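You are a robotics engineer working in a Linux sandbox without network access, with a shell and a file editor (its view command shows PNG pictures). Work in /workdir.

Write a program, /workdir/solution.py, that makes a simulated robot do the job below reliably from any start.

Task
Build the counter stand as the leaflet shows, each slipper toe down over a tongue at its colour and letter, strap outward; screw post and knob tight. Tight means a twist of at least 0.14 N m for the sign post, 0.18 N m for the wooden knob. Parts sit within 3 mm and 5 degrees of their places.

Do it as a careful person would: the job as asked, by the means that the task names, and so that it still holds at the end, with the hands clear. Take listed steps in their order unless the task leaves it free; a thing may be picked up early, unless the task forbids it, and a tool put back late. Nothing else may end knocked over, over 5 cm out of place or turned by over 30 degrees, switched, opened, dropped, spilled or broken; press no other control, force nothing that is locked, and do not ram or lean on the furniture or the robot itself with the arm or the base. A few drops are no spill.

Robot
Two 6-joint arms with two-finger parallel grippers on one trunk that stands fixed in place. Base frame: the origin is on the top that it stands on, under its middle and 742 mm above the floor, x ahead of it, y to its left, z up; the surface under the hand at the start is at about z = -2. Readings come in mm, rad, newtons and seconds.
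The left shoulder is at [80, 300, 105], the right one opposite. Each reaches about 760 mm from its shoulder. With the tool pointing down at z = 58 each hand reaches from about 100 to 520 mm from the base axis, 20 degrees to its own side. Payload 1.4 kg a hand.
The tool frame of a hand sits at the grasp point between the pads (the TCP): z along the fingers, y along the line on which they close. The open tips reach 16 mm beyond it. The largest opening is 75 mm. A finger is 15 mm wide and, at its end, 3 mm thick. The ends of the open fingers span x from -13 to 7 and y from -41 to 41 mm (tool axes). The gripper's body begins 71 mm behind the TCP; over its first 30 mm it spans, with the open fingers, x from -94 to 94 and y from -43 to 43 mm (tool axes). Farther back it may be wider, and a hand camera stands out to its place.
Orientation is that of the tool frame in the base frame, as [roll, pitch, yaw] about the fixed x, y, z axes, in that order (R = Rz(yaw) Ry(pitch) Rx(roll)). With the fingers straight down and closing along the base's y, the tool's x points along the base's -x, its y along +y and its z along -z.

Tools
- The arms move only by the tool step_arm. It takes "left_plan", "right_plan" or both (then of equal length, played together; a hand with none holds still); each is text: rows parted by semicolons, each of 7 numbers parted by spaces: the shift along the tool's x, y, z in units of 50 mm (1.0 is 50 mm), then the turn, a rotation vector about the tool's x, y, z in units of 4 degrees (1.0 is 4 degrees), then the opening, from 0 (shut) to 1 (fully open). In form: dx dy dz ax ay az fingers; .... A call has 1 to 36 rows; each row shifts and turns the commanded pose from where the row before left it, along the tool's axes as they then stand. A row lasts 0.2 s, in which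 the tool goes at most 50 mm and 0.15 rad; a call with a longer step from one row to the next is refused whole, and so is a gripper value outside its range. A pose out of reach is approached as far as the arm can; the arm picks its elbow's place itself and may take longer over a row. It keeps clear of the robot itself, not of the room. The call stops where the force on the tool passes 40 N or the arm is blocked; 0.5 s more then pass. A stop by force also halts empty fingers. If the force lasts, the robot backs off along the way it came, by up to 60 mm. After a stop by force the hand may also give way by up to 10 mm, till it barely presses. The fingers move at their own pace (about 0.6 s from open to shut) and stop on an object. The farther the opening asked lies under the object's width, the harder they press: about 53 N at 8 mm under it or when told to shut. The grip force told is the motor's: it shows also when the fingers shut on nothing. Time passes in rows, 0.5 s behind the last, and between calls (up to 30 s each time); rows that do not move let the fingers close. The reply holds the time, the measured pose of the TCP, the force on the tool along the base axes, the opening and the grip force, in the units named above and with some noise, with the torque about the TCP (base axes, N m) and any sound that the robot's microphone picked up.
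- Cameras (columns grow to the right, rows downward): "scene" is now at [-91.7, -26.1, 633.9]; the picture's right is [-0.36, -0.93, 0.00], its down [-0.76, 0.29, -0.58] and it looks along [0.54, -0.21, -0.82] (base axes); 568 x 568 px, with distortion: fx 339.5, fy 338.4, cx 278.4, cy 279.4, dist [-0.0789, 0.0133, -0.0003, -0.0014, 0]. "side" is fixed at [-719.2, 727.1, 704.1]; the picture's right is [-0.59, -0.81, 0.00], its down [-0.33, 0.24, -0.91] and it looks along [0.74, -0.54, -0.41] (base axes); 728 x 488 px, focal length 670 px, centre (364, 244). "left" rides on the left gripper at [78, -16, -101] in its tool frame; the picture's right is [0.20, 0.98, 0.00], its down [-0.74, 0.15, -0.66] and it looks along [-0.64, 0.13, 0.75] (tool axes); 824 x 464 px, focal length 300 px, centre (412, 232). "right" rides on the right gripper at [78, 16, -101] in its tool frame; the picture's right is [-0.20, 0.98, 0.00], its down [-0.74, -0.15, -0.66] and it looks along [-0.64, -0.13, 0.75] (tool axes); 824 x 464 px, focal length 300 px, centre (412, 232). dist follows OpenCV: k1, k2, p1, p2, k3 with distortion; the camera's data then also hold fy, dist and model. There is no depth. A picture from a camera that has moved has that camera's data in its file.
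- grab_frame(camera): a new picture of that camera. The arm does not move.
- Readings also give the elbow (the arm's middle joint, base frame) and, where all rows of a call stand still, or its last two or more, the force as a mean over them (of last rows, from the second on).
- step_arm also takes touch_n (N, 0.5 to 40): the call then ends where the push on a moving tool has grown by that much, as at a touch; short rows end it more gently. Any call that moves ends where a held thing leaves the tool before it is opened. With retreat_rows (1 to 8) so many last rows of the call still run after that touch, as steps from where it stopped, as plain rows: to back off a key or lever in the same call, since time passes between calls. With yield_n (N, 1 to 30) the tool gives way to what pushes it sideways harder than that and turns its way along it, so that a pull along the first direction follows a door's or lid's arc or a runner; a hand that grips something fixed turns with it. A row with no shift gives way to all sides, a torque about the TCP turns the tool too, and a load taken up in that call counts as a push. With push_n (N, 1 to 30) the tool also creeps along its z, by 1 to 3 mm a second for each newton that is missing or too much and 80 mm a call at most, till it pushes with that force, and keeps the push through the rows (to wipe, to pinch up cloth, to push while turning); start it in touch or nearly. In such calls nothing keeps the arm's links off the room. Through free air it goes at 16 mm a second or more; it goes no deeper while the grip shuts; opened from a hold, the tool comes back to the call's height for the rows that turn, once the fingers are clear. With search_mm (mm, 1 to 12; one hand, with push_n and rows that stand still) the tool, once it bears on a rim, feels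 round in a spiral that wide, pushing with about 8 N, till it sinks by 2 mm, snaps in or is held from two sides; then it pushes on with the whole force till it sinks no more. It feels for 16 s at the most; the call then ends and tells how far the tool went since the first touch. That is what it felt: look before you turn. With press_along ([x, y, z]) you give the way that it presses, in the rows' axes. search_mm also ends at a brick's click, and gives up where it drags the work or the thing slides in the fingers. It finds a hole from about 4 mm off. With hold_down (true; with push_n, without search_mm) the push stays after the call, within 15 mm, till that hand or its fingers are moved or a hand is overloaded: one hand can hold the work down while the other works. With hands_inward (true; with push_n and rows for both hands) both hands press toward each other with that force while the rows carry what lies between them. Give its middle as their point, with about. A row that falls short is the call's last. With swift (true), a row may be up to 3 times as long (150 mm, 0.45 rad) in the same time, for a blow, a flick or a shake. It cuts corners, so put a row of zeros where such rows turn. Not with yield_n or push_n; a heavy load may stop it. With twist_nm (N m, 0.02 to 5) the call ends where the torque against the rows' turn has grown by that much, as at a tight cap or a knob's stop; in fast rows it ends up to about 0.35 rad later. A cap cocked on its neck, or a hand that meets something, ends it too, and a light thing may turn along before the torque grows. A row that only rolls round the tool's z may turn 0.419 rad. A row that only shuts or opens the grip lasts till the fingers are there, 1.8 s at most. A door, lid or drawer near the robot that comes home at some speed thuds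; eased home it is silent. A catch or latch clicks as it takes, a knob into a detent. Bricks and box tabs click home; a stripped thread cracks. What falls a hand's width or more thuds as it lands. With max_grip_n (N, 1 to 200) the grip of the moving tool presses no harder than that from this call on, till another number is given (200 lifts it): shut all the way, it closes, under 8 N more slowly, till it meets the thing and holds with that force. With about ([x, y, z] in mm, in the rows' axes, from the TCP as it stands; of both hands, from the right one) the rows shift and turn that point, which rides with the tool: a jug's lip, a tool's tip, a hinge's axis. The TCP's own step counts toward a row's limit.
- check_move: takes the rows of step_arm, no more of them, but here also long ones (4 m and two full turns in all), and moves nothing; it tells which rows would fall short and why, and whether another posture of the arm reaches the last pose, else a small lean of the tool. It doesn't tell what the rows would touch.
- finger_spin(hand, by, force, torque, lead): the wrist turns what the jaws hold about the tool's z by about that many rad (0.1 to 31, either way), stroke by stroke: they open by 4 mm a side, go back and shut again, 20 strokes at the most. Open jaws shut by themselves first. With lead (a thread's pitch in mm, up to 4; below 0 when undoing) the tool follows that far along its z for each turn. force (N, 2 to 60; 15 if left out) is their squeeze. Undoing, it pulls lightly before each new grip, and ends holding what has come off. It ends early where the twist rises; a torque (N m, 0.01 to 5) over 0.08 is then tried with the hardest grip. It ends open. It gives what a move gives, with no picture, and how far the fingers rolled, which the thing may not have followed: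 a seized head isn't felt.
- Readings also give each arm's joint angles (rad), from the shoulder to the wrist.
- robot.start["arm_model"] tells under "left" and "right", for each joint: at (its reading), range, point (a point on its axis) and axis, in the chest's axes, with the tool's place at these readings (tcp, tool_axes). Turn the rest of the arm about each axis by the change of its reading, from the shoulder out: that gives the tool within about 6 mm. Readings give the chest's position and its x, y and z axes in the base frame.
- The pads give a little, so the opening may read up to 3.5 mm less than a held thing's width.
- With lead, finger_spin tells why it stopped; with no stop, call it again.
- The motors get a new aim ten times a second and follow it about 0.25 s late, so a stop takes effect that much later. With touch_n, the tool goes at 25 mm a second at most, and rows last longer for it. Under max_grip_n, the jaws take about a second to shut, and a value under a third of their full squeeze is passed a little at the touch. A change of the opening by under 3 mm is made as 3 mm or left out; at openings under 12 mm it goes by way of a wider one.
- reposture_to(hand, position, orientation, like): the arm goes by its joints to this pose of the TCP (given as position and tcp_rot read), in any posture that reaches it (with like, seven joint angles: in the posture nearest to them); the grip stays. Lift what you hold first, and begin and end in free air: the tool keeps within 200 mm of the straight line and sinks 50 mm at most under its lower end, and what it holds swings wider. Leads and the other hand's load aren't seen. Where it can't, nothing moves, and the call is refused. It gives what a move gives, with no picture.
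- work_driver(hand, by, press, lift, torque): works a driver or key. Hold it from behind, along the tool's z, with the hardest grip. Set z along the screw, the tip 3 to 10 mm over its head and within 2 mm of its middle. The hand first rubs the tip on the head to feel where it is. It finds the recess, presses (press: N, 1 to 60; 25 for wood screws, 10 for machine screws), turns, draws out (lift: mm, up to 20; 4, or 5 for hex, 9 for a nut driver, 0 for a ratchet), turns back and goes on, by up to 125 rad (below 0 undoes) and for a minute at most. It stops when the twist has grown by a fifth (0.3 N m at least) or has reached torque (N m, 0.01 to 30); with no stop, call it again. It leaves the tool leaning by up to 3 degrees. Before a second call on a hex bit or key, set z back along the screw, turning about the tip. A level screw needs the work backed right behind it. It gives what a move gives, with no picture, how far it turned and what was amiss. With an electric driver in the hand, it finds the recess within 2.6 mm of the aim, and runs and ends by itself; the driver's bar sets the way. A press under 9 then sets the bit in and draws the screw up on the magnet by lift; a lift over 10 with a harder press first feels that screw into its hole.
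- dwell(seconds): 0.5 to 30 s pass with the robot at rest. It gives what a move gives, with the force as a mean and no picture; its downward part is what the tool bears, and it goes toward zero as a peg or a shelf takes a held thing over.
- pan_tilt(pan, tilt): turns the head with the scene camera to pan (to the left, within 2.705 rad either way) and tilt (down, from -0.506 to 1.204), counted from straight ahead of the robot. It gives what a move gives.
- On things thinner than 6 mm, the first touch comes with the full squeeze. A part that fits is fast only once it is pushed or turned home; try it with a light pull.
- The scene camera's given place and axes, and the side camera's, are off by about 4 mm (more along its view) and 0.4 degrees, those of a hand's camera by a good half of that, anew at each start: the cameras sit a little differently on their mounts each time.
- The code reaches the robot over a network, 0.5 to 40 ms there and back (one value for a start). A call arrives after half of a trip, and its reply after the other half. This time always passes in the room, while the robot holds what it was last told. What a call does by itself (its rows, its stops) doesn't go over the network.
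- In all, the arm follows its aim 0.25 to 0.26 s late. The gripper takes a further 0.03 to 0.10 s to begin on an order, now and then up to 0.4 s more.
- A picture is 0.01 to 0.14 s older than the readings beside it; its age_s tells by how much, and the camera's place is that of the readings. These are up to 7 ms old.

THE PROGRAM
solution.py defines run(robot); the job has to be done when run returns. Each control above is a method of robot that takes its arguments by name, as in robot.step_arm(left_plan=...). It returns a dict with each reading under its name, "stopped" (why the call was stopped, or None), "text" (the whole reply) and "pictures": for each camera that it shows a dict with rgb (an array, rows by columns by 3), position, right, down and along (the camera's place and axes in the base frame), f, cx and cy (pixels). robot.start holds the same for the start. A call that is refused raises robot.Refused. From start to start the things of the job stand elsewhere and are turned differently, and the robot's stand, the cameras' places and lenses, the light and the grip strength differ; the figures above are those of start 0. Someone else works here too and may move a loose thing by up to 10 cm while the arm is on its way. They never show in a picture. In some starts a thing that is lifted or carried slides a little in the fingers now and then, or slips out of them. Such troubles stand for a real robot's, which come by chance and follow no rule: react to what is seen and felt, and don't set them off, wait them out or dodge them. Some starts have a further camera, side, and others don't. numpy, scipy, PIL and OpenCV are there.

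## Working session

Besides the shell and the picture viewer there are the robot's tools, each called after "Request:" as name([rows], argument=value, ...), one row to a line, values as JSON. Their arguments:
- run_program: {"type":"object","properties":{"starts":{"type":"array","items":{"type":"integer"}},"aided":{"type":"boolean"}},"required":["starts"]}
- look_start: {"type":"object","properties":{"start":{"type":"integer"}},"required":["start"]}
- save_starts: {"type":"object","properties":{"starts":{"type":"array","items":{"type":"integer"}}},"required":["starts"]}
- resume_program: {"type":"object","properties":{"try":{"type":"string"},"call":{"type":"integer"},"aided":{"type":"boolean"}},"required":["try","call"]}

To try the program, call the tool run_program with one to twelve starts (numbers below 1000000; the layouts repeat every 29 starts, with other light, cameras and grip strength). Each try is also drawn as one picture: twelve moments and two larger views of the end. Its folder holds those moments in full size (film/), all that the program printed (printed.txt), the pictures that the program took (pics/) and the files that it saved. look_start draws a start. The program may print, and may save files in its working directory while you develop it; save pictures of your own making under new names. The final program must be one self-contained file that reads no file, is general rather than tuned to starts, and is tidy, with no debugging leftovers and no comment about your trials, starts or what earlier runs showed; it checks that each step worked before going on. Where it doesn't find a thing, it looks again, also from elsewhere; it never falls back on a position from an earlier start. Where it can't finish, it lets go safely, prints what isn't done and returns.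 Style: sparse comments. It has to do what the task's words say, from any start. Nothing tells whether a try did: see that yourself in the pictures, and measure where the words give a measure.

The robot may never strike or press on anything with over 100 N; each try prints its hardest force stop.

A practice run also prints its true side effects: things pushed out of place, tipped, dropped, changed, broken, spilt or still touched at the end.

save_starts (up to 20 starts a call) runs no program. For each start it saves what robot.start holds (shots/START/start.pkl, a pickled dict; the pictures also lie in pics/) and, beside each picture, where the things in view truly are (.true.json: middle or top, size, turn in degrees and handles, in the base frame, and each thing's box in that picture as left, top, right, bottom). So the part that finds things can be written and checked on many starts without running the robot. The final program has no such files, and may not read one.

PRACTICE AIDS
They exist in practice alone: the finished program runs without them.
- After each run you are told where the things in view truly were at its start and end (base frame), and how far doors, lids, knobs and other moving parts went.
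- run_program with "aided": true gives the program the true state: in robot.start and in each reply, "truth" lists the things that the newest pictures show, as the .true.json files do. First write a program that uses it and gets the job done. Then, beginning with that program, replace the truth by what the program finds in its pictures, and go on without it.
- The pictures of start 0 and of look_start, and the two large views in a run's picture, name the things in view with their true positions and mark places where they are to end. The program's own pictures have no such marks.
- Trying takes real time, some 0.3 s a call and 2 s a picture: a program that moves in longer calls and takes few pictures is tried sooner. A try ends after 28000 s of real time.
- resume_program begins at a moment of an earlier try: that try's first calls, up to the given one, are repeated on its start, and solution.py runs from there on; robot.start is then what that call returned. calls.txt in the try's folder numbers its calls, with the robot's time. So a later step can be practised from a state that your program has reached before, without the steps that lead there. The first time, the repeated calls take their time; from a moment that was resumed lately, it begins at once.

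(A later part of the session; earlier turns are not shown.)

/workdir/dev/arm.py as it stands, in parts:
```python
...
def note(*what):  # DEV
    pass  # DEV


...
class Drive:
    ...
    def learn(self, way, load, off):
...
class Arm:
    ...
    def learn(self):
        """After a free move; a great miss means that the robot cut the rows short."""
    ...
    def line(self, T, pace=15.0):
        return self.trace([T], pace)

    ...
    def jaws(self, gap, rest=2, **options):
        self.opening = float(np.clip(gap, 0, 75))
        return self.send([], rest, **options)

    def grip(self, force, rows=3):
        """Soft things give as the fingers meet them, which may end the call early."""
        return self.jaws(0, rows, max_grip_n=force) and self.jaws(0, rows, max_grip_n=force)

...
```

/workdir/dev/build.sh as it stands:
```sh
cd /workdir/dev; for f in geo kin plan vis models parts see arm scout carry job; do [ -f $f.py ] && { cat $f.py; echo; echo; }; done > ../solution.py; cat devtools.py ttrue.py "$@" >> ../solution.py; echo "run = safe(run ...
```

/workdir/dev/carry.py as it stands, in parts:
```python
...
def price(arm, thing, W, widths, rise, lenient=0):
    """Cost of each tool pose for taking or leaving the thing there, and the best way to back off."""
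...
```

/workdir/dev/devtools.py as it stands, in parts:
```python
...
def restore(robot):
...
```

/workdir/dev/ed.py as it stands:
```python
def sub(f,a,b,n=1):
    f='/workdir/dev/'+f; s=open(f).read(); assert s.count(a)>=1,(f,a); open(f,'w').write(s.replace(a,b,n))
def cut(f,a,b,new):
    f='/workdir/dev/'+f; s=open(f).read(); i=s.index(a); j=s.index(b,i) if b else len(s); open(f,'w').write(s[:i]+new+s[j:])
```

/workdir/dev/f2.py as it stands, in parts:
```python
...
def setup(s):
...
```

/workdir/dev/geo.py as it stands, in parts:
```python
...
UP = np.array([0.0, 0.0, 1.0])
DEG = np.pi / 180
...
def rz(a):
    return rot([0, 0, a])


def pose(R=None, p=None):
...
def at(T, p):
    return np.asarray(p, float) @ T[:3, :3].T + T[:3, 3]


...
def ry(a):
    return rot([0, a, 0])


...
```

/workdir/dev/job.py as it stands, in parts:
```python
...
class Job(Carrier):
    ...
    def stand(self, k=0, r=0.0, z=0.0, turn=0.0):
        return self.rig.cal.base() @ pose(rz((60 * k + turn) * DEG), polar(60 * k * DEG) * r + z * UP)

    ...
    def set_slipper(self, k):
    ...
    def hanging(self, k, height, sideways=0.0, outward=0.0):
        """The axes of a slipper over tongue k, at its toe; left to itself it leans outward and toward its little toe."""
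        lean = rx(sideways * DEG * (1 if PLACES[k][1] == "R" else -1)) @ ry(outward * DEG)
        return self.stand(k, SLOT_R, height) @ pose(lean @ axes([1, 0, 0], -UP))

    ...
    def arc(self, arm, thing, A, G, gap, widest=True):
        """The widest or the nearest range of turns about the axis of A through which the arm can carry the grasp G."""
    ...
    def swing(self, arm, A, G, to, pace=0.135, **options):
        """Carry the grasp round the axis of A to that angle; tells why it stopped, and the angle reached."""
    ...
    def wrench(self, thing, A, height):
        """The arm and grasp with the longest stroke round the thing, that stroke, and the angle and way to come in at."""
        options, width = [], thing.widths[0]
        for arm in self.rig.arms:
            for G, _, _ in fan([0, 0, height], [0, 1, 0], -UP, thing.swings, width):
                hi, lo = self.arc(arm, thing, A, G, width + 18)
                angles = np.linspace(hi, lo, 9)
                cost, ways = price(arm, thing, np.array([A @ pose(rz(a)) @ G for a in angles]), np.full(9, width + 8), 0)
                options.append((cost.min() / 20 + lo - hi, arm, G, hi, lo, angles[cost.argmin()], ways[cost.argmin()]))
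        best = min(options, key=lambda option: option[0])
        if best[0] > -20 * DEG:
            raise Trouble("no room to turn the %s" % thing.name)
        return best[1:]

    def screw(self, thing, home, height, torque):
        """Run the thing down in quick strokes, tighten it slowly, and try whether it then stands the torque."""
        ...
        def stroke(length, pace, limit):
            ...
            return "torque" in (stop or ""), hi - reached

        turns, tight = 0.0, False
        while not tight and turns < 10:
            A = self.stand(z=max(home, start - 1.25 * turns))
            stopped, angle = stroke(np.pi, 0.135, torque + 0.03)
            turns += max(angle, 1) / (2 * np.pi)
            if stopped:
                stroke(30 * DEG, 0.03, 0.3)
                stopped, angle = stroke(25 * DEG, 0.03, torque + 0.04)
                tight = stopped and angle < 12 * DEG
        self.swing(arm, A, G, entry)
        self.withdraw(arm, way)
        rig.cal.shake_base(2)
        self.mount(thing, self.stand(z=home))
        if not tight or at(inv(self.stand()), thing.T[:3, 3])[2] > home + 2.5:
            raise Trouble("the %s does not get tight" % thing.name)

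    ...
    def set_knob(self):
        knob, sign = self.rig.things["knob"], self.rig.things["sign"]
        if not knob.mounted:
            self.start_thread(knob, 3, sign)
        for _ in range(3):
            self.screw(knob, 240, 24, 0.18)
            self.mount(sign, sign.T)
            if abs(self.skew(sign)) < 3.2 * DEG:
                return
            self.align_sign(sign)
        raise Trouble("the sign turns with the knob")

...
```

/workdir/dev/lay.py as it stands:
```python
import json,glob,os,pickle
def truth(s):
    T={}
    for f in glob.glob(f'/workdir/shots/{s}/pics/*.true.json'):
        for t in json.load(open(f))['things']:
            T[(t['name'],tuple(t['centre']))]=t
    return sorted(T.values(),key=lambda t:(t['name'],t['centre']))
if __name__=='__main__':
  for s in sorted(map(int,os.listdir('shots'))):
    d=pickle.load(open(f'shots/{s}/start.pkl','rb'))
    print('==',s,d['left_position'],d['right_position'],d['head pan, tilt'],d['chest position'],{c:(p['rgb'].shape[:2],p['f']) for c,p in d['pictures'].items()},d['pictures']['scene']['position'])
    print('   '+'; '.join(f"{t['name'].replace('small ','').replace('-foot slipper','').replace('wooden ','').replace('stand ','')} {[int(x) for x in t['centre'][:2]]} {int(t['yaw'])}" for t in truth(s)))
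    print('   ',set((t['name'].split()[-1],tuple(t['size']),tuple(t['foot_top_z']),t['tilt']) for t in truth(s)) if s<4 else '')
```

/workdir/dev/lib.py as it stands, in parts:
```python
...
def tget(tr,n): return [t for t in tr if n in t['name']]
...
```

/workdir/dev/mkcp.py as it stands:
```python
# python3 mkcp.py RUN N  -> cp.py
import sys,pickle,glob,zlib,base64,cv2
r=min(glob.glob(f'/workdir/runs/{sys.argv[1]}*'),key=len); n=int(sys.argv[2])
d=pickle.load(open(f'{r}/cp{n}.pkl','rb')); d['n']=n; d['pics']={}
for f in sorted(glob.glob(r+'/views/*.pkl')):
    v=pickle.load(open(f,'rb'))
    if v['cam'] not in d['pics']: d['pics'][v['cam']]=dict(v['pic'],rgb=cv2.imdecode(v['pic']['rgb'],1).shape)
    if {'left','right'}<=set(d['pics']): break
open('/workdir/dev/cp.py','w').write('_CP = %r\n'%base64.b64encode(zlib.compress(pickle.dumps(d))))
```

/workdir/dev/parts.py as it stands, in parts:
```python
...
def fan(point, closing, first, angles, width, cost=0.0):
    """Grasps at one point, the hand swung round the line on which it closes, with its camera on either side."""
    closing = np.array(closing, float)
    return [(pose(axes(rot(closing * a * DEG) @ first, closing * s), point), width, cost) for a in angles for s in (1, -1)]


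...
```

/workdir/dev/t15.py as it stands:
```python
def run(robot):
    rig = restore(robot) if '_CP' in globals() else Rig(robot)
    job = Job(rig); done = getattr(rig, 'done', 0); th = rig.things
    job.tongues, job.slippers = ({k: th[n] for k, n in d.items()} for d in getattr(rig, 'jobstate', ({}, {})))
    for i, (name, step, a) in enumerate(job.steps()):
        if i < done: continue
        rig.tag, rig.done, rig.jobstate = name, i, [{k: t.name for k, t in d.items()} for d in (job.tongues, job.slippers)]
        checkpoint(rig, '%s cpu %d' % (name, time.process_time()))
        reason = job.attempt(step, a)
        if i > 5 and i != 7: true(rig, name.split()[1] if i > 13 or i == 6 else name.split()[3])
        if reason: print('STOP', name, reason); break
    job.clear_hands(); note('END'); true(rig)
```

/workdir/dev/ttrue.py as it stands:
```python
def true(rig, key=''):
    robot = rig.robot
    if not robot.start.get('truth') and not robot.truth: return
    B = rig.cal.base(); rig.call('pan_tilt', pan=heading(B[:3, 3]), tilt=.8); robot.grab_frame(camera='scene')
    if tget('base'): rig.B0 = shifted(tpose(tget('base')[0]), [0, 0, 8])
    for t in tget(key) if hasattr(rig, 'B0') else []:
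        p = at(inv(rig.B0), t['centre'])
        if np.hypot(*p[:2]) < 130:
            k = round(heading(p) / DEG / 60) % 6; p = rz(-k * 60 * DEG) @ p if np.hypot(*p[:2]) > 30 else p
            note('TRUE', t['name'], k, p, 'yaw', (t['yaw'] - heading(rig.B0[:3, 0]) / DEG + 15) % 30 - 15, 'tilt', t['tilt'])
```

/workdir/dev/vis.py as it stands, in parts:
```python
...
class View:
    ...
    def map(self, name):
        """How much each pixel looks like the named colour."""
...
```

```bash
cd /workdir/dev; cat > t18.py <<'E'
def run(robot):
    rig = restore(robot); job = Job(rig); thing = rig.things['knob']; gap = 50
    arm, G0, hi, lo, entry, way = job.wrench(thing, job.stand(z=241), 24)
    A = job.stand(z=240)
    def log(*a):
        rig.robot.grab_frame(camera=arm.name)
        note('RAMP', *a, arm.torque[2], arm.force, arm.gap, arm.squeeze, *[int(t['yaw']) for t in tget('post') + tget('knob') + tget('stand sign') + tget('base')])
    for name, d, length, pace, force in (('free', [0,0,0], 112, .135, 200), ('15N', [0,0,0], 60, .03, 15), ('25N', [0,0,0], 30, .03, 25), ('35N', [0,0,0], 30, .03, 35), ('base', [0,0,0], 30, .03, 200), ('base', [0,0,0], 30, .03, 200), ('tip', [0,0,-6], 30, .03, 200),
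                           ('low', [4,0,0], 30, .03, 200), ('deep', [4,0,8], 30, .03, 200), ('deeper', [6,0,16], 30, .03, 200), ('fast', [0,0,0], 60, .135, 200)):
        G = G0 @ pose(p=d)
        arm.line(A @ pose(rz(arm.turned)) @ G, 5)
        job.swing(arm, A, G, hi); arm.learn(); arm.grip(force, 5); log(name, 'grip')
        for k in (1, 2, 3):
            job.swing(arm, A, G, hi - length * DEG * k / 3, pace); log(name, k)
        arm.jaws(gap)
E
python3 mkcp.py 032_start38 953; sh build.sh cp.py t18.py
```

```text
(no output)
```

Request:
resume_program(try="032_start38", call=953, aided=true)

```text
start 38: the program ran to its end; ended at 2077 s after 121 calls; force stops 0; side effects: stand post was dropped, not set down; stand sign was dropped, not set down; picture: runs/033_start38/film.png
truly, at the start (base frame, mm): stand base middle [400.0, 150.0, 10.0], turned -6.0 degrees; small orange right-foot slipper middle [317.0, -100.0, 14.0], turned -6.0 degrees; small orange left-foot slipper middle [526.0, 629.0, 14.0], turned 175.0 degrees; small purple right-foot slipper middle [306.0, 643.0, 14.0], turned -20.0 degrees; small purple left-foot slipper middle [526.0, -219.0, 14.0], turned 19.0 degrees; small teal right-foot slipper middle [141.0, -118.0, 14.0], turned 101.0 degrees; small teal left-foot slipper middle [409.0, 548.0, 14.0], turned -177.0 degrees; wooden tongue middle [309.0, 399.0, 56.0], turned -110.0 degrees; wooden tongue middle [341.0, 388.0, 56.0], turned -110.0 degrees; wooden tongue middle [376.0, 375.0, 56.0], turned -110.0 degrees; wooden tongue middle [422.0, 359.0, 56.0], turned -110.0 degrees; wooden tongue middle [459.0, 345.0, 56.0], turned -110.0 degrees; wooden tongue middle [491.0, 333.0, 56.0], turned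 -110.0 degrees; stand sign middle [178.0, 65.0, 15.0], turned -23.0 degrees; sign post middle [579.0, 23.0, 130.0], turned -57.0 degrees; wooden knob middle [190.0, 180.0, 4.0], turned 129.0 degrees
truly, at the end (base frame, mm): stand base middle [400.0, 150.0, 10.0], turned -6.0 degrees; small orange right-foot slipper middle [316.0, -105.0, 14.0], turned -7.0 degrees; small orange left-foot slipper middle [526.0, 629.0, 14.0], turned 175.0 degrees; small purple right-foot slipper middle [306.0, 643.0, 14.0], turned -20.0 degrees; small purple left-foot slipper middle [529.0, -222.0, 14.0], turned 19.0 degrees; small teal right-foot slipper middle [374.0, 240.0, 94.0], turned 31.0 degrees; small teal left-foot slipper middle [409.0, 548.0, 14.0], turned -177.0 degrees; wooden tongue middle [309.0, 399.0, 56.0], turned -110.0 degrees; wooden tongue middle [341.0, 388.0, 56.0], turned -110.0 degrees; wooden tongue middle [369.0, 229.0, 58.0], turned -156.0 degrees; wooden tongue middle [422.0, 359.0, 56.0], turned -110.0 degrees; wooden tongue middle [459.0, 345.0, 56.0], turned -110.0 degrees; wooden tongue middle [491.0, 334.0, 56.0], turned -110.0 degrees; stand sign middle [400.0, 149.0, 233.0], turned -5.0 degrees; sign post middle [400.0, 150.0, 144.0], turned 74.0 degrees; wooden knob middle [400.0, 150.0, 272.0], turned 42.0 degrees
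```

```bash
cd /workdir/dev && grep "RAMP\|heard" ../runs/033_start38/log.txt | cut -c8- | sed 's/RAMP //'
```

```text
free grip 0.00 [-2.0 -0.1 -0.4] 29.10 52.00 75 -141 -4 -6
free 1 0.08 [4.1 2.9 1.8] 29.10 51.70 75 -177 -4 -6
free 2 -0.01 [-0.1 -4.4 -1.0] 29.10 51.80 75 145 -4 -6
free 3 0.13 [-1.4 -6.1 -1.3] 28.80 52.00 75 108 -4 -6
15N grip -0.07 [-1.6 0.1 -0.5] 30.60 14.60 75 108 -4 -6
15N 1 0.17 [4.8 4.1 2.0] 30.60 14.30 75 89 -4 -6
15N 2 0.18 [5.0 4.4 1.9] 30.00 11.50 75 86 -5 -6
15N 3 0.15 [4.9 5.4 1.1] 30.00 11.40 75 85 -5 -6
25N grip 0.03 [-2.7 -1.2 0.0] 30.30 23.50 75 85 -5 -6
25N 1 0.26 [5.4 3.9 1.7] 30.30 21.90 74 80 -5 -6
25N 2 0.20 [5.4 4.0 1.9] 29.70 24.40 74 79 -5 -6
25N 3 0.18 [5.4 4.6 0.2] 29.10 22.20 74 78 -5 -6
35N grip -0.13 [0.6 1.4 1.7] 28.80 31.20 74 78 -5 -6
35N 1 0.20 [5.8 4.9 1.9] 28.50 29.40 74 78 -5 -6
35N 2 0.22 [5.5 5.0 2.7] 28.20 28.00 74 76 -5 -6
35N 3 0.21 [3.0 2.3 0.2] 27.60 30.00 74 76 -5 -6
base grip -0.14 [-1.4 0.0 -0.1] 30.30 51.70 75 76 -5 -6
base 1 0.21 [6.2 4.7 1.1] 30.00 50.10 74 73 -5 -6
base 2 0.27 [5.5 4.2 1.1] 29.70 48.90 74 68 -5 -6
base 3 0.25 [5.2 5.0 2.7] 29.40 47.20 74 66 -5 -6
base grip -0.10 [-3.1 -0.4 -0.5] 28.80 52.20 74 66 -5 -6
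base 1 0.27 [5.1 3.8 1.3] 28.80 50.80 74 63 -5 -6
base 2 0.23 [7.2 5.8 1.9] 28.20 47.90 74 63 -5 -6
base 3 0.36 [6.7 5.0 1.9] 27.60 45.40 74 63 -5 -6
tip grip -0.09 [-3.9 -2.9 0.3] 28.80 52.30 74 63 -5 -6
tip 1 0.29 [5.9 4.0 1.9] 28.50 51.30 74 62 -5 -6
tip 2 0.28 [4.5 2.9 1.2] 28.20 52.20 74 58 -5 -6
tip 3 0.31 [2.0 -0.3 -0.4] 27.90 52.00 74 58 -5 -6
low grip -0.02 [-2.0 -0.4 0.1] 30.30 51.70 75 58 -5 -6
low 1 0.31 [6.4 4.0 1.6] 29.70 52.20 74 58 -5 -6
low 2 0.29 [6.2 5.5 1.2] 29.40 52.20 74 57 -5 -6
low 3 0.25 [6.1 5.7 0.1] 29.10 51.90 74 57 -5 -6
deep grip -0.10 [-2.4 -2.1 -0.2] 29.10 51.50 74 57 -5 -6
deep 1 0.40 [5.9 4.4 1.9] 29.10 52.30 74 55 -5 -6
deep 2 0.57 [8.1 4.8 0.9] 29.10 52.50 74 51 -5 -6
deep 3 0.54 [7.1 5.3 1.3] 29.40 52.10 74 48 -5 -6
deeper grip 0.08 [-1.4 -1.9 0.5] 27.90 52.00 74 48 -5 -6
deeper 1 0.29 [6.5 4.9 0.7] 27.60 52.20 74 47 -5 -6
deeper 2 0.41 [7.9 5.0 1.6] 27.30 52.00 74 47 -5 -6
deeper 3 0.43 [7.7 6.6 0.8] 27.30 52.10 74 42 -5 -6
fast grip -0.04 [-3.2 -2.9 -0.2] 29.70 51.40 74 42 -5 -6
fast 1 0.33 [6.7 4.6 0.8] 28.80 46.90 74 42 -5 -6
fast 2 0.30 [6.9 6.5 1.3] 27.90 43.10 74 42 -5 -6
fast 3 0.34 [7.6 7.5 2.2] 27.30 49.70 74 42 -5 -6
```

```bash
cd /workdir/dev && cat > t18.py <<'E'
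def run(robot):
    rig = restore(robot); job = Job(rig); thing = rig.things['knob']; gap = 50
    arm, G0, hi, lo, entry, way = job.wrench(thing, job.stand(z=241), 24)
    A = job.stand(z=240)
    job.swing(arm, A, G0, hi); arm.grip(200, 2); job.swing(arm, A, G0, lo); arm.jaws(gap)
    job.swing(arm, A, G0, hi); arm.grip(200, 2); job.swing(arm, A, G0, hi - .7); arm.jaws(gap)
    hi -= 10 * DEG
    for tilt, low in ((0, 0), (0, 4), (-15, 0), (-15, 4)):
        for deep in (0, 4, 7, 10, 13, 17):
            G = pose(p=[0, 0, -low]) @ G0 @ pose(ry(-tilt * DEG)) @ pose(p=[0, 0, deep]); M = []
            arm.line(A @ pose(rz(arm.turned)) @ G, 5)
            job.swing(arm, A, G, hi); arm.learn(); arm.grip(200, 2); g = arm.gap
            for k in (1, 2, 3, 4):
                job.swing(arm, A, G, hi - 6 * DEG * k, .03); M.append(arm.torque[2])
            rig.robot.grab_frame(camera=arm.name)
            note('RAMP', G[2, 2], low, deep, np.array(M), np.mean(M), g, arm.gap, *[int(t['yaw']) for t in tget('post') + tget('knob') + tget('stand sign') + tget('base')])
            arm.jaws(gap)
E
sh build.sh cp.py t18.py
```

```text
(no output)
```

Request:
resume_program(try="032_start38", call=953, aided=true)

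```text
start 38: the program ran to its end; ended at 2284 s after 226 calls; force stops 0; side effects: stand post was dropped, not set down; stand sign was dropped, not set down; picture: runs/034_start38/film.png
truly, at the start (base frame, mm): stand base middle [400.0, 150.0, 10.0], turned -6.0 degrees; small orange right-foot slipper middle [317.0, -100.0, 14.0], turned -6.0 degrees; small orange left-foot slipper middle [526.0, 629.0, 14.0], turned 175.0 degrees; small purple right-foot slipper middle [306.0, 643.0, 14.0], turned -20.0 degrees; small purple left-foot slipper middle [526.0, -219.0, 14.0], turned 19.0 degrees; small teal right-foot slipper middle [141.0, -118.0, 14.0], turned 101.0 degrees; small teal left-foot slipper middle [409.0, 548.0, 14.0], turned -177.0 degrees; wooden tongue middle [309.0, 399.0, 56.0], turned -110.0 degrees; wooden tongue middle [341.0, 388.0, 56.0], turned -110.0 degrees; wooden tongue middle [376.0, 375.0, 56.0], turned -110.0 degrees; wooden tongue middle [422.0, 359.0, 56.0], turned -110.0 degrees; wooden tongue middle [459.0, 345.0, 56.0], turned -110.0 degrees; wooden tongue middle [491.0, 333.0, 56.0], turned -110.0 degrees; stand sign middle [178.0, 65.0, 15.0], turned -23.0 degrees; sign post middle [579.0, 23.0, 130.0], turned -57.0 degrees; wooden knob middle [190.0, 180.0, 4.0], turned 129.0 degrees
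truly, at the end (base frame, mm): stand base middle [400.0, 150.0, 10.0], turned -6.0 degrees; small orange right-foot slipper middle [316.0, -105.0, 14.0], turned -7.0 degrees; small orange left-foot slipper middle [526.0, 629.0, 14.0], turned 175.0 degrees; small purple right-foot slipper middle [306.0, 643.0, 14.0], turned -20.0 degrees; small purple left-foot slipper middle [529.0, -222.0, 14.0], turned 19.0 degrees; small teal right-foot slipper middle [374.0, 241.0, 94.0], turned 31.0 degrees; small teal left-foot slipper middle [409.0, 548.0, 14.0], turned -177.0 degrees; wooden tongue middle [309.0, 399.0, 56.0], turned -110.0 degrees; wooden tongue middle [341.0, 388.0, 56.0], turned -110.0 degrees; wooden tongue middle [369.0, 229.0, 58.0], turned -157.0 degrees; wooden tongue middle [422.0, 359.0, 56.0], turned -110.0 degrees; wooden tongue middle [459.0, 345.0, 56.0], turned -110.0 degrees; wooden tongue middle [491.0, 334.0, 56.0], turned -110.0 degrees; stand sign middle [400.0, 149.0, 233.0], turned -6.0 degrees; sign post middle [400.0, 150.0, 144.0], turned 74.0 degrees; wooden knob middle [400.0, 150.0, 272.0], turned 22.0 degrees
```

```bash
cd /workdir/dev && grep "RAMP\|heard" ../runs/034_start38/log.txt | cut -c8- | sed 's/RAMP //'
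```

```text
-0.00 0 0 [0.24 0.25 0.24 0.33] 0.27 30.30 29.10 74 65 -5 -6
-0.00 0 4 [0.30 0.35 0.30 0.33] 0.32 29.10 28.50 74 63 -5 -6
-0.00 0 7 [0.35 0.34 0.35 0.81] 0.46 28.50 28.20 74 56 -5 -6
-0.00 0 10 [0.34 0.41 0.45 0.60] 0.45 28.80 28.50 74 42 -5 -6
-0.00 0 13 [0.50 0.44 0.41 0.42] 0.44 28.80 28.20 74 39 -5 -6
-0.00 0 17 [0.36 0.42 0.40 0.43] 0.40 27.60 27.00 74 37 -5 -6
-0.00 4 0 [0.34 0.49 0.35 0.39] 0.39 30.00 29.10 74 37 -5 -6
-0.00 4 4 [0.37 0.40 0.47 0.48] 0.43 29.40 29.10 74 35 -5 -6
-0.00 4 7 [0.37 0.36 0.45 0.47] 0.41 29.10 29.10 74 34 -5 -6
-0.00 4 10 [0.44 0.51 0.48 0.49] 0.48 29.40 29.40 74 32 -5 -6
-0.00 4 13 [0.37 0.42 0.42 0.41] 0.40 29.10 28.50 74 30 -5 -6
-0.00 4 17 [0.45 0.51 0.49 0.42] 0.47 28.80 28.20 74 29 -5 -6
-0.26 0 0 [0.33 0.38 0.40 0.43] 0.38 30.00 29.40 74 28 -6 -6
-0.26 0 4 [0.37 0.41 0.33 0.41] 0.38 29.70 28.50 74 28 -6 -6
-0.26 0 7 [0.37 0.43 0.49 0.57] 0.46 29.40 29.40 74 27 -6 -6
-0.26 0 10 [0.45 0.47 0.42 0.39] 0.43 29.10 28.20 74 26 -6 -6
-0.26 0 13 [0.42 0.50 0.48 0.45] 0.46 28.80 27.90 74 26 -6 -6
-0.26 0 17 [0.52 0.44 0.48 0.45] 0.47 28.20 27.60 74 25 -6 -6
-0.26 4 0 [0.44 0.30 0.38 0.38] 0.38 30.30 29.70 74 24 -6 -6
-0.26 4 4 [0.37 0.43 0.47 0.39] 0.42 30.00 29.10 74 24 -6 -6
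-0.26 4 7 [0.33 0.44 0.45 0.42] 0.41 29.40 28.80 74 24 -6 -6
-0.26 4 10 [0.41 0.48 0.55 0.57] 0.50 29.10 28.20 74 23 -6 -6
-0.26 4 13 [0.52 0.47 0.51 0.50] 0.50 28.80 27.90 74 22 -6 -6
-0.26 4 17 [0.45 0.45 0.60 0.50] 0.50 28.20 27.60 74 22 -6 -6
```

```bash
cd /workdir/dev; cat > e.py <<'E'
from ed import *
cut('job.py','''        """The arm and grasp with the longest stroke round''','''        best = min(options''','''        """The arm and grasp with the longest stroke round the thing, that stroke, and the angle and way to come in at.
        A deep grasp is preferred, since it bears more torque."""
        options, width = [], thing.widths[0]
        for arm, depth, (G, _, _) in product(self.rig.arms, (9, 4), fan([0, 0, height], [0, 1, 0], -UP, thing.swings, width)):
            G = G @ pose(p=depth * UP)
            hi, lo = self.arc(arm, thing, A, G, width + 18)
            angles = np.linspace(hi, lo, 9)
            cost, ways = price(arm, thing, np.array([A @ pose(rz(a)) @ G for a in angles]), np.full(9, width + 8), 0)
            options.append((cost.min() / 20 + (lo - hi) * (0.55 + depth / 20), arm, G, hi, lo, angles[cost.argmin()], ways[cost.argmin()]))
''')
sub('job.py','''                stroke(30 * DEG, 0.03, 0.3)
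                stopped, angle = stroke(25 * DEG, 0.03, torque + 0.04)
''','''                for limit in (torque + 0.14, torque + 0.14, torque + 0.05):
                    stopped, angle = stroke(30 * DEG, 0.03, limit)
''')
sub('job.py','self.screw(knob, 240, 24, 0.18)','self.screw(knob, 240, 21, 0.18)')
E
python3 e.py; cat fall.sh; grep -n "wrench" f2.py
```

```text
export OMP_NUM_THREADS=1 OPENBLAS_NUM_THREADS=1; (timeout 550 python3 f2.py 0 1 2 3 4 5 6 7 8 9 10 11 41 13 14 > /tmp/fa.txt 2>&1 &  timeout 550 python3 f2.py 15 16 17 18 19 20 21 22 23 24 25 26 27 28 > /tmp/fb.txt 2>&1; wait); cat /tmp/fa.txt /tmp/fb.txt | sed 's/\] 6 [^|]*|/]/'
55:        w=job.wrench(o,job.stand(z=home+1),height); return '%d'%((w[2]-w[3])/DEG)
```

```bash
cd /workdir/dev && cat f2.py
```

```text
from lib import *
from lay import truth
import sys
class R0:
    Refused=Exception
def setup(s):
    r=R0(); r.start=pickle.load(open(f'/workdir/shots/{s}/start.pkl','rb')); rig=Rig(r); tr=truth(s); th=rig.things
    b=tget(tr,'base')[0]; rig.cal.set_base(shifted(tpose(b),[0,0,8]),[1]*4)
    def P(t): return shifted(tpose(t),[0,0,-t['size'][2]/2])
    job=Job(rig)
    for k,(c,f) in enumerate(PLACES):
        o=th['%s slipper %d'%(c,k%2+1)]; o.wear(f); job.slippers[k]=o
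        for t in tget(tr,c+(' left' if f=='L' else ' right')): o.T=P(t)
    for n,key in (('post','post'),('sign','stand sign'),('knob','knob')):
        for t in tget(tr,key): job.put(th[n],P(t))
    ts=tget(tr,'tongue'); job.put(th['rack'],pose(rz(ts[0]['yaw']*DEG),np.mean([t['centre'] for t in ts],0)-66*UP))
    v=View(r.start['pictures']['scene']); val,T=seek_leaflet(v,rig.floor,rig.rng)
    if val>.18: th['leaflet'].T=T
    rig.table=ConvexHull(np.vstack([at(t.T, t.points) for t in job.loose() if t.T is not None] + [at(rig.cal.base(), ring(BASE_R, 0, 12)[0]), corners([20, -345, 0], [100, 345, 0])])[:,:2]).equations
    for a in rig.arms: a.reading=a.parked(); a.chain.lo=a.chain.lo+.03; a.chain.hi=a.chain.hi-.03
    return rig,job,len(ts),val
def route(job,o,goals):
    if o.T is None: o.T=goals[0].T; return '?'
    rig=job.rig; total,ways=job.pick_costs(o,goals); k,g=np.unravel_index(total.argmin(),total.shape)
    def end(s,goal=goals[0]):
        if o.hand: o.hand.held=None
        o.hand=None; o.T=goal.T; return s
    if np.isinf(total[k,g]):
        pk=min(price(a,o,o.T@o.grasps,o.widths,o.lift)[0].min() for a in rig.arms); pl=np.min(job.values(o,goals,0))
        return end('NO(%.1f,%.1f)'%(pk,pl))
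    if total[k,g]>MAKESHIFT: return end('SHIFT%d'%total[k,g]+('' if np.min(job.values(o,goals,0))<20 else 'NOPLACE'))
    arm=rig.arms[k]; s=''
    for _ in range(4):
        o.hand,arm.held,o.grip,o.width=arm,o,inv(o.grasps[g]),o.widths[g]; s+=arm.name[0]+('' if o.costs[g]<.35 and o.width!=18.4 else '[%d]'%o.width); arm.gap=o.width
        cost,_=job.place_costs(arm,o,inv(o.grip)[None],np.array([o.width]),goals); limit=cost.min()
        if limit>=6:
            total=job.sharing(o,inv(o.grip),o.width)+job.values(o,goals,1)[rig.arms.index(arm.other)]; best=(limit+1,None,None)
            for h in np.argsort(total)[:40]:
                if total[h]+1.5<best[0]: best=min([best]+[(total[h]+c,h,q) for c,q in job.meetings(o,o.grasps[h])],key=lambda b:b[0])
            if best[1] is not None: arm.held=None; arm=arm.other; g=best[1]; continue
        goal=goals[int(cost.argmin())]
        return end(s+('%.0f'%limit if np.isfinite(limit) else 'STUCK')+('^%d'%(114-goal.rise) if isinstance(o,Slipper) and goal.rise<114 else '')+('t' if isinstance(o,Sign) and goal.cost else ''),goals[0] if not isinstance(o,Tongue) else goal)
    return end(s+'LOOP')
if __name__=='__main__':
  for s in map(int,sys.argv[1:]):
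    rig,job,nt,val=setup(s); th=rig.things; out=[]; rack=th['rack']; t0=time.time()
    for k in sorted(range(6),key=lambda k:-job.stand(k,82)[0,3]):
        goals=[job.goal(job.stand(k,SLOT_R,-17,turn),38) for turn in (90,-90)]
        o=min(rack.seats,key=lambda t:job.pick_costs(t,goals)[0].min()); out.append(route(job,o,goals)); rack.fill({t:T for t,T in rack.seats.items() if t is not o}); o.T=shifted(o.T,-5*UP)
    out.append('|'); upright=pose(axes([1,0,0],-UP))
    for k in sorted(range(6), key=lambda k: ((k // 2 + 1) % 3, -job.stand(k, SLOT_R)[0, 3])):
        out.append(route(job,job.slippers[k],[job.goal(job.stand(k,62,82+e)@upright,114-e,c) for e,c in ((0,0),(15,1.5),(30,3),(45,4.5),(57,5.7))])); job.slippers[k].mounted=True; job.set_slipper(k)
    out.append('|')
    def screw(o,home,height):
        w=job.wrench(o,job.stand(z=home+1),height); return '%d'%((w[2]-w[3])/DEG)
    for n,a in (('post',(0,174)),('sign',0),('knob',(240,24))):
        p=job.prospect(th[n],th[n].T,[th[n].costs]*2) if th[n].T is not None else 0
        out.append(('!%d'%p)*int(p>20)+route(job,th[n],job.goals(th[n]))+('/'+screw(th[n],*a) if a else ''))
    print(s,rig.cal.base()[:2,3].round(),nt,'%.2f'%val,' '.join(out),'%ds'%(time.time()-t0),flush=True)
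```

```bash
cd /workdir/dev && cat > f6.py <<'E'
from f2 import *
for s in map(int,sys.argv[1:]):
    rig,job,nt,val=setup(s); th=rig.things; out=[]
    for k in range(6):
        job.slippers[k].T=job.hanging(k,0)@pose(p=[0,-82,-20.5]); job.slippers[k].mounted=True; job.set_slipper(k)
    for n,home,h in (('post',0,174),('sign',190,0),('knob',240,21)):
        th[n].T=job.stand(z=home)
        if h:
            w=job.wrench(th[n],job.stand(z=home+1),h); out.append('%s %d sw%d d%d x%.0f'%(w[0].name[0],(w[2]-w[3])/DEG,np.arccos(-w[1][2,2])/DEG+.5,np.linalg.norm(w[1][:3,3]-h*UP)+.5,np.sign(w[1][2,0])))
    print(s,*out,sep=' | ',flush=True)
E
export OMP_NUM_THREADS=1 OPENBLAS_NUM_THREADS=1; (python3 f6.py 0 1 2 3 4 5 6 7 8 9 10 11 41 13 14 > /tmp/fa.txt 2>&1 &  python3 f6.py 15 16 17 18 19 20 21 22 23 24 25 26 27 28 > /tmp/fb.txt 2>&1; wait); paste /tmp/fa.txt /tmp/fb.txt
```

```text
0 | r 126 sw45 d4 x-1 | r 113 sw75 d9 x-1	15 | l 108 sw45 d4 x-1 | l 119 sw75 d9 x-1
1 | l 126 sw45 d4 x-1 | l 119 sw75 d9 x-1	16 | r 132 sw45 d4 x-1 | r 119 sw75 d9 x-1
2 | r 126 sw45 d4 x-1 | r 119 sw75 d9 x-1	17 | l 126 sw45 d4 x-1 | l 114 sw75 d9 x-1
3 | r 125 sw45 d4 x-1 | r 113 sw75 d9 x-1	18 | l 126 sw45 d4 x-1 | l 113 sw75 d9 x-1
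4 | r 126 sw45 d4 x-1 | r 119 sw75 d9 x-1	19 | l 120 sw45 d4 x-1 | l 120 sw75 d9 x-1
5 | l 108 sw45 d4 x-1 | l 119 sw75 d9 x-1	20 | r 114 sw45 d4 x-1 | l 102 sw75 d9 x-1
6 | l 126 sw45 d4 x-1 | l 120 sw75 d9 x-1	21 | l 125 sw45 d4 x-1 | l 119 sw75 d9 x-1
7 | r 108 sw45 d4 x-1 | r 119 sw75 d9 x-1	22 | l 120 sw45 d4 x-1 | r 120 sw75 d9 x-1
8 | l 132 sw45 d4 x-1 | r 120 sw75 d9 x-1	23 | l 120 sw45 d4 x-1 | l 107 sw75 d9 x-1
9 | l 119 sw45 d4 x-1 | l 119 sw75 d9 x-1	24 | l 126 sw45 d4 x-1 | l 113 sw75 d9 x-1
10 | r 102 sw45 d4 x-1 | r 114 sw75 d9 x-1	25 | l 126 sw45 d4 x-1 | l 119 sw75 d9 x-1
11 | r 126 sw45 d4 x-1 | r 114 sw75 d9 x-1	26 | r 126 sw45 d4 x-1 | r 108 sw75 d9 x-1
41 | l 126 sw45 d4 x-1 | l 120 sw75 d9 x-1	27 | l 113 sw45 d4 x-1 | r 90 sw75 d9 x-1
13 | l 126 sw45 d4 x-1 | l 114 sw75 d9 x-1	28 | l 126 sw45 d4 x-1 | l 119 sw75 d9 x-1
14 | r 132 sw45 d4 x-1 | r 120 sw75 d9 x-1	
```

```bash
cd /workdir/dev && sed -i 's/(240,24)/(240,21)/' f2.py && sh build.sh t15.py
```

```text
(no output)
```

Request:
run_program(starts=[63,68,73,78], aided=true)

```text
start 63: the program ran to its end; ended at 1854 s after 904 calls; force stops 0; side effects: none; picture: runs/035_start63/film.png
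truly, at the start (base frame, mm): stand base middle [519.0, 129.0, 16.0], turned -4.0 degrees; small orange right-foot slipper middle [320.0, -96.0, 20.0], turned -31.0 degrees; small orange left-foot slipper middle [503.0, 521.0, 20.0], turned 179.0 degrees; small purple right-foot slipper middle [265.0, 555.0, 20.0], turned -100.0 degrees; small purple left-foot slipper middle [517.0, -215.0, 20.0], turned -145.0 degrees; small teal right-foot slipper middle [93.0, -139.0, 20.0], turned 95.0 degrees; small teal left-foot slipper middle [408.0, 570.0, 20.0], turned -10.0 degrees; wooden tongue middle [195.0, 422.0, 63.0], turned -107.0 degrees; wooden tongue middle [228.0, 412.0, 63.0], turned -107.0 degrees; wooden tongue middle [266.0, 400.0, 63.0], turned -107.0 degrees; wooden tongue middle [310.0, 386.0, 63.0], turned -107.0 degrees; wooden tongue middle [348.0, 374.0, 63.0], turned -107.0 degrees; wooden tongue middle [381.0, 364.0, 63.0], turned -107.0 degrees; stand sign middle [284.0, 48.0, 21.0], turned 166.0 degrees; sign post middle [496.0, -67.0, 136.0], turned -87.0 degrees; wooden knob middle [128.0, 112.0, 10.0], turned 62.0 degrees
truly, at the end (base frame, mm): stand base middle [519.0, 130.0, 16.0], turned -4.0 degrees; small orange right-foot slipper middle [456.0, 59.0, 100.0], turned 153.0 degrees; small orange left-foot slipper middle [565.0, 47.0, 102.0], turned -153.0 degrees; small purple right-foot slipper middle [612.0, 111.0, 100.0], turned -88.0 degrees; small purple left-foot slipper middle [562.0, 214.0, 101.0], turned -36.0 degrees; small teal right-foot slipper middle [485.0, 218.0, 101.0], turned 31.0 degrees; small teal left-foot slipper middle [424.0, 128.0, 102.0], turned 84.0 degrees; wooden tongue middle [557.0, 54.0, 64.0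], turned -154.0 degrees; wooden tongue middle [483.0, 207.0, 64.0], turned -154.0 degrees; wooden tongue middle [603.0, 121.0, 65.0], turned -94.0 degrees; wooden tongue middle [564.0, 202.0, 64.0], turned 146.0 degrees; wooden tongue middle [434.0, 135.0, 64.0], turned -94.0 degrees; wooden tongue middle [469.0, 61.0, 65.0], turned 146.0 degrees; stand sign middle [518.0, 129.0, 239.0], turned -4.0 degrees; sign post middle [519.0, 130.0, 150.0], turned -61.0 degrees; wooden knob middle [519.0, 130.0, 278.0], turned -26.0 degrees

start 68: the program ran to its end; ended at 2102 s after 1062 calls; force stops 0; side effects: none; picture: runs/035_start68/film.png
truly, at the start (base frame, mm): stand base middle [551.0, -207.0, 16.0], turned 7.0 degrees; small orange right-foot slipper middle [373.0, -504.0, 20.0], turned 16.0 degrees; small orange left-foot slipper middle [445.0, 118.0, 20.0], turned -178.0 degrees; small purple right-foot slipper middle [183.0, 143.0, 20.0], turned 13.0 degrees; small purple left-foot slipper middle [608.0, -578.0, 20.0], turned 98.0 degrees; small teal right-foot slipper middle [170.0, -653.0, 20.0], turned 46.0 degrees; small teal left-foot slipper middle [324.0, 134.0, 20.0], turned -173.0 degrees; wooden tongue middle [173.0, -116.0, 62.0], turned -74.0 degrees; wooden tongue middle [205.0, -107.0, 62.0], turned -74.0 degrees; wooden tongue middle [244.0, -95.0, 62.0], turned -74.0 degrees; wooden tongue middle [288.0, -82.0, 62.0], turned -74.0 degrees; wooden tongue middle [326.0, -71.0, 62.0], turned -74.0 degrees; wooden tongue middle [359.0, -61.0, 62.0], turned -74.0 degrees; stand sign middle [253.0, -234.0, 21.0], turned -140.0 degrees; sign post middle [579.0, -414.0, 136.0], turned -73.0 degrees; wooden knob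 middle [277.0, -340.0, 10.0], turned 154.0 degrees
truly, at the end (base frame, mm): stand base middle [551.0, -207.0, 16.0], turned 7.0 degrees; small orange right-foot slipper middle [503.0, -288.0, 100.0], turned 164.0 degrees; small orange left-foot slipper middle [616.0, -276.0, 100.0], turned -151.0 degrees; small purple right-foot slipper middle [645.0, -202.0, 101.0], turned -76.0 degrees; small purple left-foot slipper middle [577.0, -116.0, 100.0], turned -31.0 degrees; small teal right-foot slipper middle [501.0, -126.0, 101.0], turned 38.0 degrees; small teal left-foot slipper middle [458.0, -224.0, 101.0], turned 91.0 degrees; wooden tongue middle [635.0, -197.0, 63.0], turned -83.0 degrees; wooden tongue middle [581.0, -128.0, 64.0], turned 157.0 degrees; wooden tongue middle [604.0, -273.0, 64.0], turned -143.0 degrees; wooden tongue middle [514.0, -283.0, 64.0], turned 157.0 degrees; wooden tongue middle [467.0, -216.0, 63.0], turned -83.0 degrees; wooden tongue middle [501.0, -138.0, 63.0], turned -143.0 degrees; stand sign middle [551.0, -206.0, 239.0], turned -174.0 degrees; sign post middle [551.0, -207.0, 150.0], turned -22.0 degrees; wooden knob middle [551.0, -207.0, 278.0], turned 20.0 degrees

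start 73: the program ran to its end; ended at 2126 s after 1114 calls; force stops 0; side effects: none; picture: runs/035_start73/film.png
truly, at the start (base frame, mm): stand base middle [522.0, 144.0, 12.0], turned 179.0 degrees; small orange right-foot slipper middle [352.0, -215.0, 16.0], turned 18.0 degrees; small orange left-foot slipper middle [414.0, 535.0, 16.0], turned 177.0 degrees; small purple right-foot slipper middle [79.0, 501.0, 16.0], turned 110.0 degrees; small purple left-foot slipper middle [623.0, -190.0, 16.0], turned -173.0 degrees; small teal right-foot slipper middle [157.0, -82.0, 16.0], turned -164.0 degrees; small teal left-foot slipper middle [290.0, 516.0, 16.0], turned 174.0 degrees; wooden tongue middle [189.0, 361.0, 58.0], turned -96.0 degrees; wooden tongue middle [223.0, 357.0, 58.0], turned -96.0 degrees; wooden tongue middle [263.0, 353.0, 58.0], turned -96.0 degrees; wooden tongue middle [308.0, 348.0, 58.0], turned -96.0 degrees; wooden tongue middle [348.0, 343.0, 58.0], turned -96.0 degrees; wooden tongue middle [382.0, 339.0, 58.0], turned -96.0 degrees; stand sign middle [305.0, 84.0, 17.0], turned -65.0 degrees; sign post middle [444.0, -57.0, 132.0], turned -73.0 degrees; wooden knob middle [252.0, 199.0, 6.0], turned -147.0 degrees
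truly, at the end (base frame, mm): stand base middle [522.0, 145.0, 12.0], turned 179.0 degrees; small orange right-foot slipper middle [580.0, 219.0, 96.0], turned -23.0 degrees; small orange left-foot slipper middle [465.0, 220.0, 96.0], turned 22.0 degrees; small purple right-foot slipper middle [428.0, 153.0, 97.0], turned 92.0 degrees; small purple left-foot slipper middle [485.0, 58.0, 96.0], turned 143.0 degrees; small teal right-foot slipper middle [560.0, 61.0, 99.0], turned -146.0 degrees; small teal left-foot slipper middle [609.0, 152.0, 99.0], turned -95.0 degrees; wooden tongue middle [437.0, 146.0, 59.0], turned 89.0 degrees; wooden tongue middle [563.0, 71.0, 59.0], turned -151.0 degrees; wooden tongue middle [568.0, 216.0, 60.0], turned 149.0 degrees; wooden tongue middle [603.0, 144.0, 60.0], turned 89.0 degrees; wooden tongue middle [477.0, 217.0, 60.0], turned -151.0 degrees; wooden tongue middle [482.0, 70.0, 60.0], turned 150.0 degrees; stand sign middle [523.0, 145.0, 235.0], turned -1.0 degrees; sign post middle [522.0, 145.0, 146.0], turned -27.0 degrees; wooden knob middle [522.0, 145.0, 274.0], turned 177.0 degrees

start 78: the program ran to its end; ended at 1911 s after 986 calls; force stops 0; side effects: none; picture: runs/035_start78/film.png
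truly, at the start (base frame, mm): stand base middle [279.0, -208.0, 17.0], turned -16.0 degrees; small orange right-foot slipper middle [297.0, -601.0, 21.0], turned -7.0 degrees; small orange left-foot slipper middle [471.0, 128.0, 21.0], turned 167.0 degrees; small purple right-foot slipper middle [230.0, 144.0, 21.0], turned 169.0 degrees; small purple left-foot slipper middle [467.0, -647.0, 21.0], turned 141.0 degrees; small teal right-foot slipper middle [55.0, -567.0, 21.0], turned 63.0 degrees; small teal left-foot slipper middle [338.0, 140.0, 21.0], turned -169.0 degrees; wooden tongue middle [286.0, 1.0, 63.0], turned -99.0 degrees; wooden tongue middle [319.0, -4.0, 63.0], turned -99.0 degrees; wooden tongue middle [359.0, -10.0, 63.0], turned -99.0 degrees; wooden tongue middle [404.0, -17.0, 63.0], turned -99.0 degrees; wooden tongue middle [444.0, -23.0, 63.0], turned -99.0 degrees; wooden tongue middle [477.0, -29.0, 63.0], turned -99.0 degrees; stand sign middle [557.0, -250.0, 22.0], turned 111.0 degrees; sign post middle [486.0, -448.0, 136.0], turned -121.0 degrees; wooden knob middle [140.0, -423.0, 11.0], turned 16.0 degrees
truly, at the end (base frame, mm): stand base middle [279.0, -208.0, 17.0], turned -16.0 degrees; small orange right-foot slipper middle [224.0, -276.0, 104.0], turned 129.0 degrees; small orange left-foot slipper middle [313.0, -296.0, 101.0], turned -173.0 degrees; small purple right-foot slipper middle [368.0, -242.0, 102.0], turned -105.0 degrees; small purple left-foot slipper middle [343.0, -138.0, 102.0], turned -51.0 degrees; small teal right-foot slipper middle [269.0, -113.0, 101.0], turned 18.0 degrees; small teal left-foot slipper middle [191.0, -196.0, 103.0], turned 70.0 degrees; wooden tongue middle [360.0, -232.0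, 64.0], turned -106.0 degrees; wooden tongue middle [262.0, -124.0, 65.0], turned -166.0 degrees; wooden tongue middle [222.0, -266.0, 65.0], turned -47.0 degrees; wooden tongue middle [198.0, -187.0, 65.0], turned -106.0 degrees; stand sign middle [279.0, -208.0, 240.0], turned 165.0 degrees; sign post middle [279.0, -208.0, 151.0], turned -64.0 degrees; wooden knob middle [279.0, -208.0, 279.0], turned 35.0 degrees
```

```bash
cd /workdir/dev; for s in 63 68 73 78; do echo == $s; grep "TROUBLE\|BLENDS\|SLID\|MOVED\|DRAG\|PUT DOWN\|heard" ../runs/035_start$s/log.txt | cut -c1-110; tail -16 ../runs/035_start$s/log.txt | grep "TRUE small" | cut -c18-; done
```

```text
== 63
1431.5 PUT DOWN knob [193.9 -68.4 7.9] 2 7.13
 orange right-foot slipper 4 [94.1 -12.5 76.0] yaw 7.00 tilt 95
 orange left-foot slipper 5 [94.8 5.0 78.0] yaw 1.00 tilt 98
 purple right-foot slipper 0 [94.1 -12.5 76.0] yaw 6.00 tilt 95
 purple left-foot slipper 1 [93.7 11.3 77.0] yaw -2.00 tilt 97
 teal right-foot slipper 2 [94.0 -8.0 77.0] yaw 5.00 tilt 97
 teal left-foot slipper 3 [94.6 8.6 78.0] yaw -2.00 tilt 98
== 68
 525.1 MOVED orange slipper 2 [-52.3 80.8 -0.7]
 986.4 MOVED post [50.6 -29.5 0.4]
1601.7 PUT DOWN knob [291.9 -75.0 20.6] 0 10.28
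 orange right-foot slipper 4 [93.3 -12.5 76.0] yaw 7.00 tilt 95
 orange left-foot slipper 5 [94.2 10.4 76.0] yaw -8.00 tilt 95
 purple right-foot slipper 0 [93.9 -6.5 77.0] yaw 7.00 tilt 96
 purple left-foot slipper 1 [93.9 11.6 76.0] yaw -8.00 tilt 95
 teal right-foot slipper 2 [94.8 -8.8 77.0] yaw 1.00 tilt 97
 teal left-foot slipper 3 [94.4 5.5 77.0] yaw -6.00 tilt 96
== 73
  67.5 TROUBLE the right hand's camera does not find the base
 806.4 DRAG purple slipper 1 right 63.44 [-77.5 -32.7 -0.0] [0.48 0.07 -0.87] [608.2 -197.1 -7.0] [559.1 -216.
1736.5 PUT DOWN knob [135.2 27.8 5.3] 2 7.60
 orange right-foot slipper 4 [93.3 -11.6 76.0] yaw 8.00 tilt 95
 orange left-foot slipper 5 [93.2 13.5 76.0] yaw -7.00 tilt 95
 purple right-foot slipper 0 [94.1 -6.4 77.0] yaw 3.00 tilt 97
 purple left-foot slipper 1 [93.6 13.1 76.0] yaw -6.00 tilt 95
 teal right-foot slipper 2 [91.9 -7.5 79.0] yaw 5.00 tilt 93
 teal left-foot slipper 3 [86.9 8.5 79.0] yaw -4.00 tilt 91
== 78
 431.6 MOVED rack [70.8 -14.4 1.0]
 497.5 PUT DOWN sign [504.8 -329.3 -3.4] 0 3.78
 799.3 DRAG purple slipper 1 right 18.18 [-73.9 33.0 -0.0] [0.74 -0.28 -0.61] [464.1 -658.5 -3.5] [418.2 -636.
 958.0 MOVED post [-92.4 64.6 0.8]
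1424.3 MOVED rack [76.2 -9.7 -0.1]
 orange right-foot slipper 4 [86.8 10.7 79.0] yaw -5.00 tilt 90
 orange left-foot slipper 5 [93.6 11.7 76.0] yaw -7.00 tilt 95
 purple right-foot slipper 0 [94.9 -8.2 77.0] yaw 1.00 tilt 97
 purple left-foot slipper 1 [94.7 5.9 77.0] yaw -5.00 tilt 97
 teal right-foot slipper 2 [94.6 -13.3 76.0] yaw 4.00 tilt 96
 teal left-foot slipper 3 [87.9 12.7 78.0] yaw -4.00 tilt 90
```

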